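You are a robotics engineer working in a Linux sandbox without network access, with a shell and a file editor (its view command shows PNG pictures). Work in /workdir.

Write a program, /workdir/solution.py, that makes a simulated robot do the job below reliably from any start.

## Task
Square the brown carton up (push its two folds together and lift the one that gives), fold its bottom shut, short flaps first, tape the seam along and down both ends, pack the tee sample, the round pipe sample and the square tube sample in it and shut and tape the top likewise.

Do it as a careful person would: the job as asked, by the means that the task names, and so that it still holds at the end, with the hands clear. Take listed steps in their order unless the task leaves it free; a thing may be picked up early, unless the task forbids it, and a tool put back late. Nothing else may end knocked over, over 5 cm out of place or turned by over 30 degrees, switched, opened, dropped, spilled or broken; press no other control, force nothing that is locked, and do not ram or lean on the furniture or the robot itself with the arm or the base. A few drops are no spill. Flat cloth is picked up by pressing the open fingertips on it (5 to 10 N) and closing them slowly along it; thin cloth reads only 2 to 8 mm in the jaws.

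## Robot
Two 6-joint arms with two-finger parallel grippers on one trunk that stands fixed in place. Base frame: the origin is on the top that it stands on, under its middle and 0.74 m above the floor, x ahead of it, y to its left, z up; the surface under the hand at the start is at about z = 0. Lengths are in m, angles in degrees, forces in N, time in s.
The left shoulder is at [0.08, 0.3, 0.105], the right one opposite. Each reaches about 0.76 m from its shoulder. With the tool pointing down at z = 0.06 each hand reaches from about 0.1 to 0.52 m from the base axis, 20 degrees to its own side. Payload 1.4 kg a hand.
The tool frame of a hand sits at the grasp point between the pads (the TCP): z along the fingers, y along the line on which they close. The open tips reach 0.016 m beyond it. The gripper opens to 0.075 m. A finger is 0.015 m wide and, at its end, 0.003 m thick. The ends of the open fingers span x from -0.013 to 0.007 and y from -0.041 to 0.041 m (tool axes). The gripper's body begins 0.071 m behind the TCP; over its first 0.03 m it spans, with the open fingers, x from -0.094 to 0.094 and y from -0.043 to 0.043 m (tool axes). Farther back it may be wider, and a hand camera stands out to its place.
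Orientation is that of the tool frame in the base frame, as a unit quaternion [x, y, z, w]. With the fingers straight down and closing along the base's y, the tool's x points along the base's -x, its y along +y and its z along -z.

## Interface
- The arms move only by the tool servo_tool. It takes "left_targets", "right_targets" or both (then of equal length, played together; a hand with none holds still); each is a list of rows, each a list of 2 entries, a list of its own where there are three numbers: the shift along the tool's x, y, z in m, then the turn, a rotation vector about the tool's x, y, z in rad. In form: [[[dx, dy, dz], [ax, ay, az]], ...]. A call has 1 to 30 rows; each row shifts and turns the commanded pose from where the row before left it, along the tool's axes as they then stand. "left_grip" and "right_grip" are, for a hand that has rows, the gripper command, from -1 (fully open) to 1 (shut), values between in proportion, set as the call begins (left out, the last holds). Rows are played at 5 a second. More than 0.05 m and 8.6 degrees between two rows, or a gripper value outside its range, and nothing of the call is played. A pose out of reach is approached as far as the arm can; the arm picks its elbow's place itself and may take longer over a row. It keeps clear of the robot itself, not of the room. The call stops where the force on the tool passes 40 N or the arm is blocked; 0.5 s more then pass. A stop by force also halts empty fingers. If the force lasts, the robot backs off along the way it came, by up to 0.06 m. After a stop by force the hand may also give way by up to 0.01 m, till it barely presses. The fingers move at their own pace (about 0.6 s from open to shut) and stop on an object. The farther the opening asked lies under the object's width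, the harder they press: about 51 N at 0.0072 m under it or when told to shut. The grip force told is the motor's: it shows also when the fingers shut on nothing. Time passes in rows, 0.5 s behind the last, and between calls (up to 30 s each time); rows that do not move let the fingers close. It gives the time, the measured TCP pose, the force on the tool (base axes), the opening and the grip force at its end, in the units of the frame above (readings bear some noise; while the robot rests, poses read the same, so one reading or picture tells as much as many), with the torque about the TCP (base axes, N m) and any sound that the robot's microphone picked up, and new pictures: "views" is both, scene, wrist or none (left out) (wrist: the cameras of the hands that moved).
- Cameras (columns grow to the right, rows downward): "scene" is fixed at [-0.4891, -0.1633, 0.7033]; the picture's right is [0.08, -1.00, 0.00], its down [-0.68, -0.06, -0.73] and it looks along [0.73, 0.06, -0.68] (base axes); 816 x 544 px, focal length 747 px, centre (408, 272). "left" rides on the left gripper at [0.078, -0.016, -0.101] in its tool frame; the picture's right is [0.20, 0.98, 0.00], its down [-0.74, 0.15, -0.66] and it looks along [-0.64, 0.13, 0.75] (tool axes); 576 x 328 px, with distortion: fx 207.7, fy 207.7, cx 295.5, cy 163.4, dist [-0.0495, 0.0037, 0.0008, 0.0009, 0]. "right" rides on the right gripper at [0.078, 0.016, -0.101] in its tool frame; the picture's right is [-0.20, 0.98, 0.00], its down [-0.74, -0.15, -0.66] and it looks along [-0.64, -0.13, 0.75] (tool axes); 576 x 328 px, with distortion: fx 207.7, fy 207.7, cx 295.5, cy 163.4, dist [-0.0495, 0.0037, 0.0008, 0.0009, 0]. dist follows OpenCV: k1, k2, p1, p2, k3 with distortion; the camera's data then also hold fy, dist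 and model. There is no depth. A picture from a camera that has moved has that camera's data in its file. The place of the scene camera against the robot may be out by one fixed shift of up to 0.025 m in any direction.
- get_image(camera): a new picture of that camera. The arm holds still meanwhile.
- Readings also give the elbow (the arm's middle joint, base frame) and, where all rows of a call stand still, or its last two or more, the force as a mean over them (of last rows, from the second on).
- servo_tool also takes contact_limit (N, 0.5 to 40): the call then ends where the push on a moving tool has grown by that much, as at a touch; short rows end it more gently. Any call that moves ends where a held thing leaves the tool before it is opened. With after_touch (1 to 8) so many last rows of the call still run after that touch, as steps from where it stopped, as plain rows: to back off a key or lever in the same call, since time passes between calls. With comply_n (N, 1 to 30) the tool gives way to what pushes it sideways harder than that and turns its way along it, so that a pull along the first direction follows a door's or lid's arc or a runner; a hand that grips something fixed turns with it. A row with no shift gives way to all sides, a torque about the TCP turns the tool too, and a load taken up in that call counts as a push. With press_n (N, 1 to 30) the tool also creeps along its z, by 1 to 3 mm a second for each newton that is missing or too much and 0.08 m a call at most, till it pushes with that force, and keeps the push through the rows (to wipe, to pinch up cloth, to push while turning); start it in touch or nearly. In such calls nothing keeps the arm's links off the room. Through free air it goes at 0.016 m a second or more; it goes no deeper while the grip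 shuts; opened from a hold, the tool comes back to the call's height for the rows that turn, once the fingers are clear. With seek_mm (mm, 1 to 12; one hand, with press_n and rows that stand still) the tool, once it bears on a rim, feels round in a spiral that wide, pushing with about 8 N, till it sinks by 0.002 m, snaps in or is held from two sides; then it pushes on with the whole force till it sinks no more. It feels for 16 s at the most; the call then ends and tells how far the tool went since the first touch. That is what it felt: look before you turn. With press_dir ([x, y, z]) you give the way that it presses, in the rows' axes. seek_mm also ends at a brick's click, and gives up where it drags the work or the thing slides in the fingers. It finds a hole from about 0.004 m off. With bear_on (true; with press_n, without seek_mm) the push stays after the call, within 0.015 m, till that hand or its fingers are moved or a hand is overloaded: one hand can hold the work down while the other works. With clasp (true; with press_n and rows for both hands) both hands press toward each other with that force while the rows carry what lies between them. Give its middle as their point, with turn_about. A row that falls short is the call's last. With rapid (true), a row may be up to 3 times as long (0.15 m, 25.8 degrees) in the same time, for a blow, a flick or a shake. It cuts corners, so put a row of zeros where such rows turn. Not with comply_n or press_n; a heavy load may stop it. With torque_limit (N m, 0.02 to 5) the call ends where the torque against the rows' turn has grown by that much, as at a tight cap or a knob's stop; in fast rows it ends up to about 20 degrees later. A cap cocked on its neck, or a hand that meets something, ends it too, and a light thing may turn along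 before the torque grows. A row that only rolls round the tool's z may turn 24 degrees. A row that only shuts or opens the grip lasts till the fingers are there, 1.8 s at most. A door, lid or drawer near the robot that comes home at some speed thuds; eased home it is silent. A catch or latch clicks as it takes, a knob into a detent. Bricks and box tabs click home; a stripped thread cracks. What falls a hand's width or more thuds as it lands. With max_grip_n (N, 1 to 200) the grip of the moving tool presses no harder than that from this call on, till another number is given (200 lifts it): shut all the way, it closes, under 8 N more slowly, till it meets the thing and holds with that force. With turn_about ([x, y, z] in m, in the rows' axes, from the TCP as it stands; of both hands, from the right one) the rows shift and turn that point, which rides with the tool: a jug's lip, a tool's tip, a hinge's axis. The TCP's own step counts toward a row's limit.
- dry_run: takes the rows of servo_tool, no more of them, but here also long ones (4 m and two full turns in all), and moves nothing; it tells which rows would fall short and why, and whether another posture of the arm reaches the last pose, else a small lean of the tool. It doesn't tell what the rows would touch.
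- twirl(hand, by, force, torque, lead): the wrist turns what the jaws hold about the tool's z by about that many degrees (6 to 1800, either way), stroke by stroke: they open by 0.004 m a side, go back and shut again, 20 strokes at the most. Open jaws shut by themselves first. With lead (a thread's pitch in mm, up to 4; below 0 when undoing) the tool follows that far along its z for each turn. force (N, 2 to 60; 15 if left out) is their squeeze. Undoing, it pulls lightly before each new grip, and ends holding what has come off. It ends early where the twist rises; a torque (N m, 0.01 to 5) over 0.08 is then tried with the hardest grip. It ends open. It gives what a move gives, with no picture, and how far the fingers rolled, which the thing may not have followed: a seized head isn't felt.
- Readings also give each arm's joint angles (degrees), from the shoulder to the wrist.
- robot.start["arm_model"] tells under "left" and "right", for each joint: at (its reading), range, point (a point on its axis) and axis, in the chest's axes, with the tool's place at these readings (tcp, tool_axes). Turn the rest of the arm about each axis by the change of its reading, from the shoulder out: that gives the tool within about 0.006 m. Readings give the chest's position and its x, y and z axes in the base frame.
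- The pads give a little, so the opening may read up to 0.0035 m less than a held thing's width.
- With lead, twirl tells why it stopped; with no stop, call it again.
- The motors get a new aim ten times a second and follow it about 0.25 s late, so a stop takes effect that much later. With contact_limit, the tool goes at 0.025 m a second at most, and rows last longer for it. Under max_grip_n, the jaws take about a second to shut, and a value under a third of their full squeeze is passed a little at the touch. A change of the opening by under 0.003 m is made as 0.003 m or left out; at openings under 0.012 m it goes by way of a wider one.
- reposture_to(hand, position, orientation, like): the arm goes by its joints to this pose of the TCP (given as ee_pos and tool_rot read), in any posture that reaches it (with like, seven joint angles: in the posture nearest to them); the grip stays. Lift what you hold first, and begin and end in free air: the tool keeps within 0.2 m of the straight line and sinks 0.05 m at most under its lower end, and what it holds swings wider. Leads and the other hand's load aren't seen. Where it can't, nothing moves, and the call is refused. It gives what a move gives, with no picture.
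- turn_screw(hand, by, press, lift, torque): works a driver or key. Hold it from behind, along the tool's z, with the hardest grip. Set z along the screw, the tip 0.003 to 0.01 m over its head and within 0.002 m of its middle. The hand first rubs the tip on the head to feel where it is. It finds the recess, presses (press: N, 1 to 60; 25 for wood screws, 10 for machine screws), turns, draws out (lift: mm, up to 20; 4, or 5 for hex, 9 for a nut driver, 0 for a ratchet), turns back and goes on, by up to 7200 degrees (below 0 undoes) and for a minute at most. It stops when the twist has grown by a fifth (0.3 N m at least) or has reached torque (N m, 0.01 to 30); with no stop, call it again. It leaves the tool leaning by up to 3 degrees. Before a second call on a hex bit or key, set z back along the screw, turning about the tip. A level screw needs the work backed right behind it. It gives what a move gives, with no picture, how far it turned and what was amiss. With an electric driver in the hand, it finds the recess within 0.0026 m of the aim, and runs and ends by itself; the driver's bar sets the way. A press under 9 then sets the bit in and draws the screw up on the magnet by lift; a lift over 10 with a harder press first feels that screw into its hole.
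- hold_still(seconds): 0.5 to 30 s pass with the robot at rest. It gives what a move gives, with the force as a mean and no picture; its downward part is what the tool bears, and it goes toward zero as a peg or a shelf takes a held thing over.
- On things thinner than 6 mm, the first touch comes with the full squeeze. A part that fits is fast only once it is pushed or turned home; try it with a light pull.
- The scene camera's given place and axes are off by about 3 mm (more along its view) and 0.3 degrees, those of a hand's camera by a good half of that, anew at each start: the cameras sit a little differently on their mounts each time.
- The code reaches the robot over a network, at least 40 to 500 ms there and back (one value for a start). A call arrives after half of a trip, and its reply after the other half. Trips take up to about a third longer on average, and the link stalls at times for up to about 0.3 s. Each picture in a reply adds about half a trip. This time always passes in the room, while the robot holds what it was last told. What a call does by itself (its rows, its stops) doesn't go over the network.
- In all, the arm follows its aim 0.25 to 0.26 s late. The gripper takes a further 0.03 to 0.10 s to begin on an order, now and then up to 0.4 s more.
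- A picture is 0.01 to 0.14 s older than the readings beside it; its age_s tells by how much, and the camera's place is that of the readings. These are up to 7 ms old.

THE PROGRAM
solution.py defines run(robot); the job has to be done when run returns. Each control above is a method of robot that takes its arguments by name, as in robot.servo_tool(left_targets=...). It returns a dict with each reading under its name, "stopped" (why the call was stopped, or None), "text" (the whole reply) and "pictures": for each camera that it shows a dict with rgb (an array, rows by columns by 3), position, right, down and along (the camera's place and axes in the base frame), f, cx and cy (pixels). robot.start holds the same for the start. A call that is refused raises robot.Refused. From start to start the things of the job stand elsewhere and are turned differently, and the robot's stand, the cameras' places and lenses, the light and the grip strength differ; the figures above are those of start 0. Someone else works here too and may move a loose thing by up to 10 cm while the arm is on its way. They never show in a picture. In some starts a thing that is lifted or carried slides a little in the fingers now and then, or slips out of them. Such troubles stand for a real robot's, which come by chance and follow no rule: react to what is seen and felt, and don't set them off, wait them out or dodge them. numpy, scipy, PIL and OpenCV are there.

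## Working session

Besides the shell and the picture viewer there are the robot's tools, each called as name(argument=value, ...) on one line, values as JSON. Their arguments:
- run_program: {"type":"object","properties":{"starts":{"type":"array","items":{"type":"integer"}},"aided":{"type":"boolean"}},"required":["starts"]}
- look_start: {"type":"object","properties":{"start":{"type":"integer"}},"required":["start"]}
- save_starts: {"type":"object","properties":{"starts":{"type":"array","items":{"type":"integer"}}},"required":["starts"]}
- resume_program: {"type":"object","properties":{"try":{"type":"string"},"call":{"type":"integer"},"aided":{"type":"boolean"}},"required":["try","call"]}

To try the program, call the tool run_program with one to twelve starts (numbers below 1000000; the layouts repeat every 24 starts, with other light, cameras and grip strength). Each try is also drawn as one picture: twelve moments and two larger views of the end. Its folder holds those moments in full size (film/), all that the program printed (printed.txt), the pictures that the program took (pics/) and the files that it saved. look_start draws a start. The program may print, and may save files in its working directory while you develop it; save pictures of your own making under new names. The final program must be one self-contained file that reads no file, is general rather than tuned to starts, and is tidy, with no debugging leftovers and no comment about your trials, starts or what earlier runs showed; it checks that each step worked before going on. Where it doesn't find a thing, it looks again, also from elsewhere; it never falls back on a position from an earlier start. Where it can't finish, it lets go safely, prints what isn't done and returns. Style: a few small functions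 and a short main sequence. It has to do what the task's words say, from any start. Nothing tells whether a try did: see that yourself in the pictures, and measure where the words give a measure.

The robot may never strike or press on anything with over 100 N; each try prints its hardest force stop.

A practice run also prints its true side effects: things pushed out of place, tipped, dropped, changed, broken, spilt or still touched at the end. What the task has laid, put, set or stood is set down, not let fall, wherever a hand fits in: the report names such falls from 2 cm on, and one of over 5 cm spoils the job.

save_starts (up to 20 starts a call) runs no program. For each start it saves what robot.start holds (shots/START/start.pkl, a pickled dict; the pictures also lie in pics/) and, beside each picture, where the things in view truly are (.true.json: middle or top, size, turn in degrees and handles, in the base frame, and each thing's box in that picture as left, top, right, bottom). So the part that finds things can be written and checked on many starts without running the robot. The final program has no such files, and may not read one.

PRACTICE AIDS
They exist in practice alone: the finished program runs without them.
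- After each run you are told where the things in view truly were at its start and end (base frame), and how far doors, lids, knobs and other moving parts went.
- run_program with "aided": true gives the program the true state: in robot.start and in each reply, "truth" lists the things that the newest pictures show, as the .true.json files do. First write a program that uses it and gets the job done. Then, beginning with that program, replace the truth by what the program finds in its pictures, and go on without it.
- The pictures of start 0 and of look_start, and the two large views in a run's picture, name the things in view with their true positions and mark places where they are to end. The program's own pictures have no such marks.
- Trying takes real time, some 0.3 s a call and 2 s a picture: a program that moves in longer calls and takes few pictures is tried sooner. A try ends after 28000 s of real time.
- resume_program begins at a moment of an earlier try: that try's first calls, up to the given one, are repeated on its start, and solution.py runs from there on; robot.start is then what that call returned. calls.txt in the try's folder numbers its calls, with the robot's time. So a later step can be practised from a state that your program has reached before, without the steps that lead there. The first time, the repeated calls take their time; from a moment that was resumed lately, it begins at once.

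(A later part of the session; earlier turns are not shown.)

```bash
cd /workdir; wc -l src/*.py; cat src/c_bot.py
```

```text
   288 src/a_geo.py
   210 src/b_see.py
   322 src/c_bot.py
   217 src/d_things.py
   140 src/e_survey.py
   193 src/f_handle.py
   279 src/g_square.py
   177 src/h_flaps.py
   162 src/i_tape.py
   218 src/j_bench.py
    42 src/k_pack.py
    67 src/y_main.py
  2315 total


# ---------------------------------------------------------------- moving

NOTHING = np.zeros((0, 4))


def jaws(gap):
    return 1 - gap / .0375


class Bot:
    """Moves the two soft arms, allowing for their friction, their misreadings and the forces that they are to exert."""

    def __init__(self, robot):
        self.robot, self.now = robot, robot.start
        BASE.update(BUILT)
        self.fix, self.tints, ties = 0 * DOUBT, {}, np.diag(DOUBT)
        for h in BASE:                                   # the misreadings cancel where the hands begin
            i = SLOT[h]
            ties[i + 6:i + 9, i:i + 6] = -jacobian(h, self.read_joints(h))[:3] * rad(DOUBT[i:i + 6])
        self.doubt = self.prior = ties @ ties.T
        self.sent = {h: self.reading(h) for h in BASE}   # as commanded
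        self.goal = {h: self.pose(h) for h in BASE}      # as meant
        self.side = {h: np.zeros(6) for h in BASE}       # which way each joint went last
        self.bias = {h: np.zeros((2, 6)) for h in BASE}  # corrections to each joint's aim, and to its slack
        self.push = {h: [] for h in BASE}                # (force, its point in the tool frame)
        self.borne = {h: [] for h in BASE}               # likewise, for the weight of what the hand holds
        self.load = dict.fromkeys(BASE, NOTHING)         # balls that fill what the hand holds
        self.solids = {}

    def call(self, control, **args):
        try:
            reply = getattr(self.robot, control)(**args)
        except self.robot.Refused as why:
            raise Trouble(f'refused: {why}')
        if control not in ('get_image', 'dry_run'):
            self.now = reply
        return reply

    def reading(self, h):
        return T(self.now[h + '_ee_pos'], Rotation.from_quat(self.now[h + '_tool_rot']).as_matrix())

    def offsets(self, h):
        return self.fix[SLOT[h]:][:6]

    def read_joints(self, h):
        return ik(h, shift(self.reading(h), BASE[h] - BUILT[h]))[0]

    def joints(self, h):
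        return self.read_joints(h) + self.offsets(h)

    def pose(self, h):
        return fk(h, self.joints(h))

    def gap(self, h):
        return self.now[h + '_finger_gap']

    def view(self, name, picture):
        view = View(name, picture, *((self.reading(name), self.read_joints(name)) if name in BASE else ()))
        view.pose = view.camera(self.fix)
        balls = [[(*p, r + .006) for p in np.linspace(a, b, 16)] for a, b, r in stand().values()]
        balls.append([(-.2, 0, .64, .09)])
        for h in BASE:
            P, r, _, _ = self.balls(h, self.joints(h))
            balls.append(np.c_[P, r + .012][np.r_[9:len(r) - 11, -9:0] if h == name else slice(None)])
        view.mask(np.vstack(balls), self.gap(name) if name in BASE else 0)
        known = self.tints.get(name, (.1, self.tints.get('scene', (0, 1))[1]))
        self.tints[name] = max(known, view.white_balance(), key=lambda tint: tint[0])
        view.sort(self.tints[name][1])
        return view

    def look(self, *cameras):
        return [self.view(c, self.call('get_image', camera=c)['pictures'][c]) for c in cameras or SLOT]

    def align(self, views):
        for view in views:
            view.pose = view.camera(self.fix)

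    def correct(self, fix, doubt):
        """Takes over a better guess at the misreadings."""
        for h in BASE:
            q = ik(h, self.goal[h])[0] + fix[SLOT[h]:][:6] - self.offsets(h)
            BASE[h] = BUILT[h] + fix[SLOT[h] + 6:][:3]
            self.goal[h] = fk(h, q)
        self.fix, self.doubt = fix, doubt + np.diag(DOUBT ** 2) * .001

    def leads(self, h, path):
        """Joint angles along the path, and how far beyond them to aim against friction and for the hand's push."""
        joints, margin = ik(h, [self.goal[h]] + path)
        if margin[1:].min() < -2:
            raise Blocked(f'the {h} hand cannot reach there')
        sides = [self.side[h]]
        for step in np.diff(joints, axis=0):
            sides.append(np.clip(sides[-1] + step / .2, -1, 1))
        self.side[h], q, (bias, more) = sides[-1], joints[1:], self.bias[h]
        return q, (slack(q) + more) * sides[1:] + bias + sum(lead(h, q, *p) for p in self.push[h] + self.borne[h])

    def rows(self, aims):
        """The arguments that take the hands through these poses."""
        return {h + '_targets': [[D[:3, 3].tolist(), rotvec(D[:3, :3]).tolist()]
                                 for D in inv([self.sent[h], *poses[:-1]]) @ poses] for h, poses in aims.items()}

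    def aims(self, paths):
        """What to command for the paths, leading them by less where the robot would not allow it."""
        def led(share):
            return {h: shift(fk(h, np.clip(q + ahead * share - self.offsets(h), LO[h], HI[h])), BUILT[h] - BASE[h])
                    for h, (q, ahead) in plan.items()}

        plan = {h: self.leads(h, path) for h, path in paths.items()}
        roomy = min(self.own_room(h, q + ahead).min() for h, (q, ahead) in plan.items()) > .015
        for share in (1, .85, .7, .5, .3):
            some = {h: poses[::-1 - len(poses) // 30][::-1] for h, poses in led(share + .05).items()}
            if roomy or 'short by' not in self.call('dry_run', **self.rows(some))['text']:
                return led(share)
        raise Blocked('the arms would meet the robot')

    def play(self, paths, grips=()):
        """Plays a list of poses for one hand or both."""
        n = max(map(len, paths.values()))
        aims = self.aims({h: list(p) + [p[-1]] * (n - len(p)) for h, p in paths.items()})
        poses = {h: [self.sent[h]] for h in paths}
        for i in range(n):
            k = max(len(line(poses[h][-1], aims[h][i], .048, 8.3)) for h in paths)
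            for h, done in poses.items():
                done += [lerp(done[-1], aims[h][i], (j + 1) / k) for j in range(k)]
        self.goal.update({h: path[-1] for h, path in paths.items()})
        for i in range(1, len(poses[h]), 30):
            part = {h: poses[h][i:i + 30] for h in paths}
            reply = self.call('servo_tool', **self.rows(part), **{h + '_grip': g for h, g in dict(grips).items()})
            self.sent.update({h: part[h][-1] for h in paths})
            if reply['stopped'] or 'approached as far' in reply['text']:
                for h in paths:
                    self.resume(h)
                raise Trouble(reply['stopped']) if reply['stopped'] else Short('a hand fell short of its pose')

    def resume(self, h):
        """Starts afresh from where the hand is, after a call that ended early."""
        self.relax(h)
        self.sent[h], self.goal[h] = self.reading(h), self.pose(h)
        self.call('reposture_to', hand=h, position=self.now[h + '_ee_pos'], orientation=self.now[h + '_tool_rot'])

    def move(self, h, goal, step=.03, wait=0, grip=None):
        self.play({h: line(self.goal[h], goal, step) + [goal] * wait}, {} if grip is None else {h: grip})

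    def moves(self, goals, step=.03):
        self.play({h: line(self.goal[h], goal, step) for h, goal in goals.items()})

    def nudge(self, h, d, step=.03):
        self.move(h, shift(self.goal[h], d), step)

    def hold(self, rows=3):
        """Both hands stay, with whatever push they have been given."""
        self.play({h: [self.goal[h]] * rows for h in BASE})

    def grip(self, h, value):
        self.move(h, self.goal[h], wait=3, grip=value)

    def press(self, h, force, at=END):
        self.push[h] = [(force, at)]
        self.move(h, self.goal[h], wait=2)

    def lag(self, h):
        return ik(h, self.goal[h])[0] - self.joints(h)

    def settle(self, *hands):
        """Takes out what is left between the goals and the readings."""
        for _ in range(3):
            hands = [h for h in hands if (V(*dist(self.pose(h), self.goal[h])) > (.0012, 1)).any()]
            for h in hands:
                lag = self.lag(h) * (abs(self.lag(h)) > .12)
                self.bias[h] += .4 * lag * (np.ones(6), self.side[h])
                self.side[h] = np.where(lag, np.sign(lag), self.side[h])
            if hands:
                self.play({h: [self.goal[h]] for h in hands})

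    def follow(self, paths, within=.005, tries=4):
        """Plays the paths against some load, and pushes on till these hands have got to their ends."""
        rest = {h: [self.goal[h]] for h in BASE if self.push[h]}
        for _ in range(tries):
            self.play({**rest, **paths})
            for h in paths:
                self.bias[h][0] = np.clip(self.bias[h][0] + .7 * self.lag(h), -BIAS, BIAS)
            if all(dist(self.pose(h), self.goal[h])[0] < within for h in paths):
                return True
            paths = {h: [self.goal[h]] for h in paths}
        return False

    def relax(self, *hands):
        for h in hands:
            self.push[h], self.bias[h] = [], np.zeros((2, 6))

    def touch(self, h, goal, early=.008, far=.02):
        """Creeps to the goal and on until something holds the hand back; gives the pose there."""
        way = unit(goal[:3, 3] - self.goal[h][:3, 3])
        self.move(h, shift(goal, -way * early), .008)
        least = np.inf
        for _ in range(int((early + far) / .004) + 1):
            lag = (self.goal[h] - self.pose(h))[:3, 3] @ way
            least = min(least, lag)
            if lag - least > .005:
                break
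            self.nudge(h, way * .004, .002)
        return self.pose(h)

    def balls(self, h, q, gap=None):
        return arm_balls(h, q, np.vstack([hand_balls(h, self.gap(h) if gap is None else gap), self.load[h]]))

    def obstacles(self, skip=()):
        return [part for name, parts in self.solids.items() if name not in skip for part in parts]

    def apart(self, h, q, others, gap=None):
        """How far the arm stays from the other one at any of these poses of its hand."""
        P, r, _, _ = self.balls(h, q, gap)
        Q, t, _, _ = self.balls(OTHER[h], ik(OTHER[h], others)[0], gap)
        return (norm(P[..., None, None, :] - Q, axis=-1) - r[:, None, None] - t).min((-1, -2, -3)) - .015

    def own_room(self, h, q, gap=None, alone=False):
        """How far the arm stays from the robot itself at one or many sets of joint angles."""
        P, r, s, e = self.balls(h, q, gap)
        fixed = off_stand(P, r)
        own = np.minimum(fixed.pop(h), to_segment(P, s, e) - .039 - r)[..., :-11]
        gaps = [g.min(-1) for g in fixed.values()] + [own.min(-1) - .005]
        return np.min(gaps if alone else gaps + [self.apart(h, q, [self.goal[OTHER[h]]], gap)], 0)

    def room(self, h, q, skip=(), gap=None, more=(), tips=0):
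        """How much room the arm has all round; tips is added to that of the fingertips and under what they hold."""
        P, r, _, _ = self.balls(h, q, gap)
        r[:2] -= tips
        things = outside(P, r, self.obstacles(skip) + list(more))
        r[9:-11] -= 2 * tips
        return np.min([self.own_room(h, q, gap, 'arm' in skip), things, (P[..., 2] - r).min(-1) + .008], 0)

    def fit(self, h, poses, skip=(), gap=0, more=(), force=None):
        """How well the arm fits at all of these tool poses, also while it exerts the force: above 0 where it does."""
        q, margin = ik(h, np.stack(np.broadcast_arrays(*poses), -3))
        gaps = [(margin - 3) / 400, self.room(h, q, skip, gap, more, .03)]
        if force is not None:
            q = q + lead(h, q, force[..., None, :])
            gaps += [self.own_room(h, q, gap, True) + .01, (np.minimum(q - LO[h], HI[h] - q).min(-1) + 3) / 400]
        return np.min(gaps, 0).min(-1)

    def route(self, h, a, z, gap):
        """Joint angles to pass on a free way from a to z."""
        ends = [(self.room(h, q, gap=gap), fk(h, q)[:3, 3]) for q in (a, z)]

        def free(u, v, need):
            q = np.linspace(u, v, 30)
            M, _, _, _, c = chain(h, q)
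            for room, p in ends:
                need = np.minimum(need, room - .003 + .2 * norm(M[..., :3, 3] - p, axis=-1))
            outward = ((c - BASE[h]) * rz(q[..., 0])[..., 0]).sum(-1)
            return ((self.room(h, q, gap=gap) > need) & (outward > .048) & (q[..., 2] > min(21, a[2], z[2]) - 1)).all(0)

        if free(a, z, .03):
            return [z]
        rng, weight = np.random.default_rng(0), V(1.5, 1.5, 1, .6, .5, .4)
        for need, spread in ((.035, .8), (.03, 1.3), (.022, 1), (.015, 1.5), (.008, 1), (.002, .6)):
            via = a + (z - a) * rng.choice([0, .3, .5, .7, 1], (1500, 1))
            via += (rng.normal(size=via.shape) * 22 + V(0, -12, -6, 0, 0, 0)) * spread * rng.uniform(.2, 1, (1500, 1))
            via = np.clip(via, LO[h] + 8, HI[h] - 8)
            via = via[self.room(h, via, gap=gap) > need][:250]
            first, last = via[free(via * 0 + a, via, need)], via[free(via, via * 0 + z, need)]
            u, v = np.repeat(first, len(last), 0), np.tile(last, (len(first), 1))
            cost = sum(norm(d * weight, axis=-1) for d in (u - a, v - u, z - v))
            for batch in np.array_split(np.argsort(cost)[:600], 6) if len(cost) > 5 else ():
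                good = batch[free(u[batch], v[batch], need)]
                if len(good):
                    return [u[good[0]], v[good[0]], z]
        raise Blocked(f'no free way for the {h} hand')

    def back_off(self, h):
        """Moves the hand a little in the way that gives it most room."""
        ways = grid(*[(-1, 0, 1)] * 3)
        poses = shift(self.goal[h], ways / norm(ways, axis=1).clip(1)[:, None] * V(.008, .016, .03)[:, None, None])
        q, margin = ik(h, poses)
        room = np.minimum(self.room(h, q), np.where(margin < min(3, margin[0, 13] - .5), -1, 1))
        self.move(h, poses[-1, (room.sum(0) + .002 * ways[:, 2]).argmax()], .012)

    def travel(self, h, goal, gap=None):
        """Goes to the goal by a way that keeps clear of everything known. Where it falls short, it sets out anew."""
        for _ in range(2):
            with suppress(Short):
                return self.set_out(h, goal, gap)
            self.back_off(h)
        self.set_out(h, goal, gap)

    def set_out(self, h, goal, gap):
        z, margin = ik(h, goal)
        if margin < 0:
            raise Blocked(f'the {h} hand cannot reach there')
        for _ in range(2):
            if self.room(h, ik(h, self.goal[h])[0]) < 0 and dist(self.goal[h], goal)[0] > .03:
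                self.back_off(h)
        way = [ik(h, self.goal[h])[0]]
        way += self.route(h, way[0], z, gap)
        self.bias[h] *= 0
        pace = 1 / (1 + sum(norm(force) for force, _ in self.borne[h]) / 4)
        path = [M for u, v in zip(way, way[1:]) for M in joint_line(h, u, v, pace)] + [goal]
        if gap is None or abs(gap - self.gap(h)) < .003:
            return self.play({h: path})
        self.play({h: path[:3]})
        self.play({h: path[2:]}, {h: jaws(gap)})

    def peer(self, h, target, way, distance=.3, roll=0):
        """Brings the hand's camera to look at the target, about along the way."""
        k = .016 if h == R else -.016

        def pose(head, pitch, roll, d, aside):
            A = pointing(head, pitch, roll)
            ray = (A @ rx(aside)) @ unit((-.39, -k * 8, .91))
            return T(target - ray * d[..., None] - A @ V(.078, k, -.101), A), ray

        def room(*x):
            M, ray = pose(*x)
            q = ik(h, M)[0]
            compact = np.minimum(q[:, 2] - 35, 150 - q[:, 2]) / 400
            return np.minimum(self.fit(h, [M], gap=None), compact).clip(max=.04) + .07 * (ray @ unit(way) - 1)

        head = deg(np.arctan2(*(target - BASE[h])[1::-1]))
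        x = choose(room, (head, 60, roll, distance, 0), (120, 70, 120, .08, 32), .04)
        self.travel(h, pose(*x)[0], None if len(self.load[h]) else 0)
```

```bash
cd /workdir; cat src/g_square.py src/h_flaps.py
```

```text
# ---------------------------------------------------------------- squaring the carton up and turning it over

# Where both arms can work on the carton: to open it, to tip it up, to fold its flaps and to tape it.
OPENING, TIPPING = flat(.255, -.18, -56), flat(.312, -.255, -97)
FOLDING, TAPING = flat(.31, -.2, -50), flat(.325, -.21, -53)


def fold(angle):
    """The fold that rises, in the frame of the lying carton."""
    return V(LONG, 0, WALL) + ry(-angle)[..., 0] * 2 * SHORT


def upright_tip(C, p, tilt, out=28, at=END):
    """Shut fingers with their flat toward -x, the hand leaning toward +x by tilt and toward -y by out."""
    return C @ T(p, ry(tilt) @ rx(out) @ pointing(0, 90, -90)) @ T(-at)


def anchor(C, z=0):
    return tip(C, (-.117, 0, z), -26, 52, -90)


PAW = V(.002, .0375, .016)      # the end of one of the open fingers


def astride(C, angle, up=0, off=0):
    """Open fingers astride the rising fold, one on the roof and one behind the wall."""
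    behind = max(0, WALL / np.sin(rad(angle)) - .014 / np.tan(rad(angle))) + off
    return upright_tip(C, fold(angle) + V(behind - .0728, 0, WALL + .001 + up), 14, 18, PAW)


def finger(C, x, y, head, pitch, z=.012):
    return tip(C, V(x, y, z), head, pitch, -90)


def drag(b, goal):
    """Slides the flat carton to the goal under a fingertip of each hand."""
    def room(h, *x):
        return b.fit(h, [finger(C, *x, z) for C in (b.carton.pose, goal) for z in (.01, .05)], ('carton', 'arm'))

    def plan():
        for h, usual in ((L, (-.06, .02, 0, 75)), (R, (.1, .03, 0, 98))):
            spots[h] = choose(lambda *x: room(h, *x), usual, (.04, .06, 40, 23), .02)
        return {h: finger(b.carton.pose, *spots[h], .05) for h in BASE}

    spots = {}
    approach(b, b.carton, plan, {L: 0, R: 0})
    C = b.carton.pose
    for h in BASE:
        b.goal[h] = b.touch(h, finger(C, *spots[h]))
        b.press(h, -4 * Z)
    paths = {h: [M @ inv(C) @ b.goal[h] for M in line(C, goal, .012, 3)] for h in BASE}
    b.push = {h: [(unit((paths[h][-1] - b.goal[h])[:3, 3]) * 2 - 4 * Z, END)] for h in BASE}
    b.follow(paths, .006, 3)
    b.relax(L, R)
    b.moves({h: shift(b.pose(h), Z * .04) for h in BASE})
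    b.carton = see(b, b.carton.but(goal))


def push_folds(b, height):
    """Pushes the two folds of the flat carton together and lifts the right one, which gives."""
    approach(b, b.carton, lambda: {L: anchor(b.carton.pose @ T(-X * .008), .04),
                                   R: upright_tip(b.carton.pose, (.293, 0, .03), 28)}, {L: 0, R: 0})
    C = b.carton.pose
    u = C[:3, 0]
    b.move(L, anchor(C, .02))
    b.settle(L)
    b.goal[L] = b.touch(L, anchor(C, .004))
    b.press(L, -14 * Z)
    z = xf(b.touch(R, upright_tip(C, (.293, 0, 0), 28)), END)[2] + height
    b.move(R, upright_tip(C, (.293, 0, z + .006), 28))
    b.move(R, upright_tip(C, (.28, 0, z), 28))
    b.settle(R)
    b.move(R, upright_tip(C, (.25, 0, z), 28), .005)
    for angle, force in ((2, 5), (2, 10), (2, 16), (2, 22), (2, 28), (5, 28), (8, 28), (11, 26), (15, 24), (20, 20),
                         (28, 16), (38, 12), (50, 9), (62, 7), (76, 5), (90, 4)):
        b.push = {L: [(u * force * .8 - Z * max(14, force * .7), END)],
                  R: [(C[:3, :3] @ unit(V(-LONG, 0, WALL) - fold(angle)) * force, END)]}
        p = fold(angle) - fold(2) + V(.25 + .01 * min(1, (angle - 2) / 30), 0, z)
        b.play({R: line(b.goal[R], upright_tip(C, p, np.clip(32 - .6 * angle, -3, 28)), .006), L: [b.goal[L]] * 2})
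        if angle == 2 and xf(inv(C) @ b.pose(R), END)[0] < .238:       # it has passed over the fold
            break
    b.hold(20 if angle > 2 else 1)
    b.relax(R)
    if angle > 2:
        b.play({R: [upright_tip(C, fold(a) + V(.0003 * (90 - a), 0, 0), -3) for a in range(86, 14, -4)]})
    b.nudge(R, u * .02 + Z * .03)
    b.relax(L)
    b.nudge(L, Z * .03 - u * .01)
    b.carton = see(b, *[b.carton.but(angle=a) for a in (40, 25, 55, 2)])


def lean_over(b):
    """Leans the half open carton over to the other side and holds it there, so that it springs back to square."""
    approach(b, b.carton, lambda: {L: anchor(b.carton.pose @ T(-X * .008), .03),
                                   R: astride(b.carton.pose, b.carton.x[3], .035, .015)}, {L: 0, R: .075})
    C, now = b.carton.pose, b.carton.x[3]
    u = C[:3, 0]

    def lean(steps):
        for a, along, down in steps:
            if a > now:
                b.push[R] = [(-u * along, PAW * (1, -1, 1)), (-Z * down, PAW)]
                b.move(R, astride(C, a, .003 * (not down)), .008)

    b.goal[L] = b.touch(L, anchor(C, .004))
    b.press(L, u * 3 - Z * 6)
    b.move(R, astride(C, now, .004, .012), .008)
    b.settle(R)
    lean([(now + 5, 2, 0), (55, 3, 0), (70, 3, 0), (82, 3, 2), (89, 3, 9), (93, 2, 19)])
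    b.relax(L)
    b.nudge(L, (Z - u) * .02)
    note(b, b.carton.but(angle=93))
    withdraw(b, L)
    lean([(102, 0, 16), (115, 0, 9), (130, 0, 5), (138, 0, 4)])
    b.hold(30)
    b.hold(25)
    b.relax(R)
    b.play({R: [astride(C, a, .005) for a in range(134, 76, -4)]})
    b.nudge(R, u * .012 + Z * .008)
    b.nudge(R, u * .085)
    b.carton = see(b, *[b.carton.but(angle=a) for a in (90, 75, 55)])


def square_up(b):
    for height in (.0065, .004, .008, .005, .009):
        for _ in range(3):
            if b.carton.x[3] < 12 and (V(*dist(b.carton.pose, OPENING)) > (.015, 5)).any():
                drag(b, OPENING)
        if b.carton.x[3] < 12:
            push_folds(b, height)
    for _ in range(3):
        if 12 < b.carton.x[3] < 85:
            lean_over(b)
    if not 83 < b.carton.x[3] < 100:
        raise Trouble('the carton is not square')


SIDE = {L: -1, R: 1}
PINS = {L: (0, 20, 0), R: (135, 25, 0)}     # how the fingers usually point at the end walls


def pin(h, F, off, *angles):
    """A fingertip on an end wall; F lies midway between the two walls."""
    return tip(F, X * SIDE[h] * (LONG + WALL + .001 + off), *angles)


def pin_room(b, h, way, angles, skip):
    """How well a hand that points so fits on the end wall all along the way, with only its tip touching."""
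    poses = [pin(h, way[0], .025, *angles)] + [pin(h, F, 0, *angles) for F in way]
    return np.minimum(b.fit(h, poses, skip, force=way[0][..., :3, 0] * -6 * SIDE[h]),
                      skim(h, pointing(*angles), X * SIDE[h]) / 800)


def clasp(b, course, force):
    """Holds the carton between a fingertip on each end wall, and takes their middle through the frames of course()."""
    def plan():
        way = course()
        for h, usual in PINS.items():
            angles[h] = choose(lambda *x: pin_room(b, h, way, x, ('carton', 'arm')), usual, (45, 40, 180), .02)
        print('#pins', {h: (I(a), round(float(pin_room(b, h, way, a, ('carton', 'arm'))), 3)) for h, a in angles.items()})
        return {h: pin(h, way[0], .025, *angles[h]) for h in BASE}

    angles = {}
    approach(b, b.carton, plan, {L: 0, R: 0})
    way = course()
    b.moves({h: pin(h, way[0], .015, *angles[h]) for h in BASE})
    b.settle(L, R)
    b.moves({h: pin(h, way[0], 0, *angles[h]) for h in BASE}, .008)
    for F, G in zip([way[0]] + way, way):
        b.push = {h: [(-SIDE[h] * G[:3, 0] * force, END)] for h in BASE}
        b.play({h: [pin(h, M, 0, *angles[h]) for M in line(F, G, .008, 2) + [G] * 2] for h in BASE})
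        b.say('pin', L, R)
        if norm(xf(b.pose(L), END) - xf(b.pose(R), END)) < 2 * LONG - .02:
            break
    b.relax(L, R)
    b.hold(2)
    b.moves({h: pin(h, G, .025, *angles[h]) for h in BASE}, .008)


def slide(b, goal, within=(.012, 4)):
    """Slides the open carton to the goal. The fingers press a little aslant, so that it stays square."""
    def course():
        c = b.carton
        F = T(Z * max(c.height - .02, .07), rz((c.x[3] - 90) / 3)) if c.height else T(ry(-c.x[3])[:, 0] * .05, ry(-3))
        return [M @ F for M in (c.pose, lerp(c.pose, aim, .5), aim)]

    aim = goal
    for _ in range(3):
        if (V(*dist(b.carton.pose, goal)) > within).any():
            clasp(b, course, 3.5 if b.samples else 8)
            b.carton = see(b, b.carton.but(goal))
            if (V(*dist(b.carton.pose, aim)) < (.025, 10)).all():
                aim = lerp(goal, aim @ inv(b.carton.pose) @ goal, .7)


def nip(C, angle, slant, x, off=0):
    """Jaws on the near edge of the lying carton's roof, coming in aslant from the left."""
    return C @ T(fold(angle) + V(x - LONG, -.107 - off, WALL / 2), rz(-slant) @ frame(Y, -X)) @ T(Z * -off)


def tipped(C, angle):
    """The lying carton's frame when it has been tipped away from the robot and still touches the bench."""
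    return C @ T(Z * (.126 * np.sin(rad(angle)) + .079 * np.cos(rad(angle))), rx(-angle)) @ T(Z * -.079)


def nip_room(b, C, slant, x):
    poses = [nip(C, 90, slant, x, .028)] + [nip(tipped(C, a), 90, slant, x) for a in (0, 30)]
    corner = xf(inv(nip(T(), 90, slant, x)), (-.112, -.1215, .156))[..., 0]
    return np.minimum(b.fit(L, poses, ['carton'], .04), corner - .001)


def stand_up(b, goal):
    """Takes the lying carton by its near flap and stands it at the goal, bottom up."""
    def plan():
        grasp[:] = choose(lambda *x: nip_room(b, b.carton.pose, *x), (58, -.04), (20, .06), .02)
        return {L: nip(b.carton.pose, b.carton.x[3], *grasp, .03)}

    grasp = np.zeros(2)
    withdraw(b, R)
    approach(b, b.carton, plan, {L: .04})
    c = b.carton
    b.move(L, plan()[L])
    b.settle(L)
    b.move(L, nip(c.pose, c.x[3], *grasp), .01)
    b.settle(L)
    b.grip(L, 1)
    b.say('nip', L)
    b.press(L, Z * -2.5)
    b.follow({L: [nip(c.pose, a, *grasp) for a in np.arange(c.x[3], 108, 2)]}, .01, 2)
    b.say('lean', L)
    b.relax(L)
    b.play({L: [nip(c.pose, a, *grasp) for a in range(106, 90, -2)]})
    b.say('back', L)
    b.push[L] = [(Z * 1.2, Z * .09)]
    way = [shift(tipped(lerp(c.pose, goal, (a / 90) ** 2), a), Z * min(a / 1500, .01)) for a in range(2, 91, 2)]
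    b.play({L: [nip(C, 92, *grasp) for C in way]})
    b.settle(L)
    b.say('over', L)
    b.relax(L)
    b.nudge(L, Z * -.012, .003)
    b.say('down', L)
    b.grip(L, jaws(.03))
    b.move(L, nip(tipped(goal, 90), 92, *grasp, .03), .01)
    b.carton = see(b, c.but(goal, 88, height=BOTTOM_UP), c, c.but(goal))


def turn_bottom_up(b):
    for _ in range(3):
        if b.carton.height == LYING:
            slide(b, TIPPING)
            stand_up(b, FOLDING)
    if b.carton.height != BOTTOM_UP:
        raise Trouble('the carton does not stand')


def turned(c):
    """What may become of the carton that is turned off its open top."""
    return [c.but(angle=90, upper=np.zeros(4), lower=SHUT, height=h) for h in (UPRIGHT, LYING)] + [c]


def turn_upright(b):
    """Lifts the carton by two points off its middle, so that it swings round, and sets it down on its taped bottom."""
    def course():
        if b.carton.height == LYING:
            first, *way = (-.033, .07), (0, .128), (0, .128), (0, .1), (.009, .083)
        else:
            first, *way = (-.037, .098), (0, .162), (0, .162), (-.035, .15), (.05, .124), (.037, .078)
        return [b.carton.pose @ T((0, *first))] + [goal @ T((0, *p)) for p in way]

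    goal = FOLDING @ flat(-.012, .01, -8)
    for _ in range(4):
        if b.carton.height != UPRIGHT:
            clasp(b, course, 7)
            b.carton = see(b, *turned(b.carton.but(goal)))
    if b.carton.height != UPRIGHT:
        raise Trouble('the carton is not upright')
    slide(b, TAPING)


# ---------------------------------------------------------------- folding the flaps

RIGHT, FAR, LEFT, NEAR = range(4)


def spot(c, i, angle, reach=.057, along=0):
    """A frame on the outside of upper flap i (or of its wall): x out of the card, z away from the hinge."""
    return c.poses(c.x)[i] @ T(V(WALL / 2, 0, HINGE[i]), ry(-angle)) @ T((WALL / 2, along, reach))


def poke(c, F, off, angles, at=END):
    """The tool pose that has this point of the fingers over the spot F."""
    return T(xf(F, X * off), c.pose[:3, :3] @ pointing(*angles)) @ T(-at)


def finger_way(b, h, i, end, along, usual, span, gap=0, other=None):
    """Gives the pose of a finger on flap i for any angle, such that the hand clears the flaps on either side."""
    c, start = b.carton, b.carton.x[4 + i]
    beside = [part for k, part in enumerate(c.solids(c.x)) if (k - i) % 2 and k % 4 != LEFT]

    def pose(angle, off, x):
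        return poke(c, spot(c, i, angle, .057 + 2 * off * (gap > 0), along), off, x, END + Y * gap / 2)

    def room(*x):
        poses = [pose(start, .02, x)] + [pose(a, 0, x) for a in np.linspace(start, end, 4)]
        gaps = [b.apart(h, ik(h, M)[0], [other], 0) + .015 for M in poses[2:] if other is not None]
        return np.min(gaps + [b.fit(h, poses, ('carton', 'arm'), gap, beside),
                              skim(h, poses[0][..., :3, :3], spot(c, i, end)[:3, 0]) / 800 + .02], 0)

    best = choose(room, usual, span, .015)
    print('#way', h, I(best), round(float(room(*best)), 3))
    return lambda angle, off=0: pose(angle, off, best)


STANCE = {LEFT: ((0, 12, 0), (2, 25, 2), .06), RIGHT: ((135, 25, 0), (45, 40, 150), 0),
          NEAR: ((90, 42, 0), (45, 40, 150), 0)}      # of a hand that backs up a wall: angles, their span, opening


def backstop(b, h, i, along, others):
    """Gives the pose of the fingertips by wall i, clear of the other hand at these poses."""
    c, (usual, span, gap) = b.carton, STANCE[i]
    F = spot(c, i, 0, -.016, along)

    def room(*x):
        poses = [poke(c, F, off, x) for off in (0, .02)]
        return np.min([b.fit(h, poses, ('carton', 'arm'), gap, force=-7 * F[:3, 0]),
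                       b.apart(h, ik(h, poses[0])[0], others, 0), skim(h, poses[0][..., :3, :3], F[:3, 0]) / 800], 0)

    best = choose(room, usual, span, .015)
    print('#stop', h, I(best), round(float(room(*best)), 3))
    return lambda off: poke(c, F, off, best)


def sprung(angle):
    """Where a flap comes to rest that has been held at this angle."""
    return .78 * angle - 25


def bend(b, h, i, way, end, force, answer, firm, gap=0):
    """Folds flap i under a finger and holds it till the crease has set. The other hand meets the force with answer."""
    c, other, start = b.carton, OTHER[h], b.carton.x[4 + i]
    b.move(h, way(start, .004), .008)
    b.settle(h)
    angles = np.linspace(start, end, int((end - start) / 14) + 2)
    for a, z in zip(angles, angles[1:]):
        F = -spot(c, i, min(z, 120))[:3, 0] * force * min(1, .45 + (z - start) / 55)
        b.push = {h: [(F, END + Y * gap / 2)], other: [(answer(F), END)]}
        b.follow({h: [way(k) for k in np.linspace(a, z, 4)[1:]], **({other: [b.goal[other]]} if firm else {})}, .006, 2)
    for _ in range(2):
        b.hold(28)
    b.say('held', h, other)
    b.relax(*((L, R) if firm else (h,)))
    free = sprung(end) - 10
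    b.play({h: [way(a) for a in np.arange(end, free, -4)] + [way(free, .015)], other: [b.goal[other]]})


def check_flap(b, i, end):
    """Looks whether flap i has stayed folded. Where a long one has not, the short ones have been in its way."""
    angles = (sprung(end), 25, 3) if i in (FAR, NEAR) else (sprung(end), 3)
    b.carton = see(b, *[b.carton.folded(i, a) for a in angles])
    if i in (FAR, NEAR) and b.carton.x[4 + i] < 30:
        b.carton.x[[4 + LEFT, 4 + RIGHT]] = 75


def fold_against(b, h, i, wall, end, force, along, usual, span, gap=0):
    """Folds flap i with one hand while a fingertip of the other backs the carton up at this wall."""
    other, start = OTHER[h], b.carton.x[4 + i]

    def plan():
        way = finger_way(b, h, i, end, along, usual, span, gap)
        stop = backstop(b, other, wall, -along, [way(a) for a in np.linspace(start, end, 4)])
        ways[:] = way, stop
        return {other: stop(.02), h: way(start, .02)}

    ways = []
    approach(b, b.carton, plan, {h: gap, other: STANCE[wall][2]})
    bring(b, plan())
    b.settle(L, R)
    (way, stop), out = ways, spot(b.carton, wall, 0)[:3, 0]
    b.move(other, stop(.001), .008)
    bend(b, h, i, way, end, force, lambda F: -out * .8 * max(0, F @ out), True, gap)
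    b.move(other, stop(.02), .01)
    check_flap(b, i, end)


def on_top(c, x, y, z, head=0, pitch=48):
    """Fingers on the shut flaps."""
    return tip(c.pose, V(x, y, c.height + HINGE[FAR] + WALL / 2 + .003 + z), head, pitch, 0)


def fold_held(b, i, end, force, hold, usual, span):
    """The right hand folds flap i while the left one holds the carton down at this point of its top."""
    def plan():
        ways[:] = [finger_way(b, R, i, end, .012 * (i == NEAR), usual, span, other=on_top(b.carton, *hold, 0))]
        return {L: on_top(b.carton, *hold, .065), R: ways[0](b.carton.x[4 + i], .02)}

    ways = []
    approach(b, b.carton, plan, {L: 0, R: 0})
    bring(b, plan())
    b.settle(L, R)
    c = b.carton
    b.move(R, ways[0](c.x[4 + i]), .008)
    for z, push in ((0, 0), (0, 6), (0, 12), (0, 17)) if i == RIGHT else ((.035, 0), (.02, 4), (.008, 8), (0, 13), (0, 17)):
        b.push[L] = [(-Z * push, END)]
        b.move(L, on_top(c, *hold, z), .005)
    b.say('down', L)
    if (b.goal[L] - b.pose(L))[2, 3] > .025:
        raise Trouble('the left hand has slipped off the carton')
    bend(b, R, i, ways[0], end, force, lambda F: F * (-.6, -.6, 0) - 17 * Z, False)
    b.relax(L)
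    b.move(L, on_top(c, *hold, .065), .006)
    check_flap(b, i, end)


def fold_free(b, i, end, force, usual, span):
    """The right hand folds flap i of a carton that its load holds in place."""
    def plan():
        ways[:] = [finger_way(b, R, i, end, 0, usual, span)]
        return {R: ways[0](b.carton.x[4 + i], .02)}

    ways = []
    withdraw(b, L)
    approach(b, b.carton, plan, {R: 0})
    bring(b, plan())
    b.settle(R)
    bend(b, R, i, ways[0], end, force, lambda F: 0 * F, False)
    b.relax(L)
    check_flap(b, i, end)


def shut(b):
    """Folds the upper flaps in. The short ones go first, and well past flat, since they spring back."""
    for _ in range(14):
        flaps, loaded = b.carton.x[4:], b.carton.height == UPRIGHT
        if flaps[RIGHT] > 35:
            slide(b, TAPING if loaded else FOLDING, (.025, 7))
        if flaps[RIGHT] < 35:
            fold_against(b, R, RIGHT, LEFT, 120, 7, 0, (20, 70, 0), (50, 15, 180))
        elif flaps[LEFT] < 35:
            fold_against(b, L, LEFT, RIGHT, 98, 6.5, 0, (0, 62, 0), (20, 15, 20))
        elif flaps[LEFT] < 85 and loaded:
            fold_free(b, LEFT, 152, 7, (107, 76, 90), (60, 25, 180))
        elif flaps[LEFT] < 85:
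            fold_against(b, R, LEFT, LEFT, 152, 7, 0, (107, 76, 90), (60, 25, 180))
        elif flaps[RIGHT] < 85 and loaded:
            fold_free(b, RIGHT, 155, 7, (20, 70, 0), (50, 15, 180))
        elif flaps[RIGHT] < 85:
            fold_held(b, RIGHT, 155, 7, (-.094, 0), (20, 70, 0), (50, 15, 180))
        elif flaps[FAR] < 38:
            fold_against(b, L, FAR, NEAR, 92, 10, .03, (0, 40, 0), (10, 22, 10), .04)
        elif flaps[NEAR] < 38:
            fold_held(b, NEAR, 92, 10, (-.04, .033), (75, 38, 0), (40, 30, 150))
        else:
            return
    raise Trouble('the flaps do not stay folded')
```

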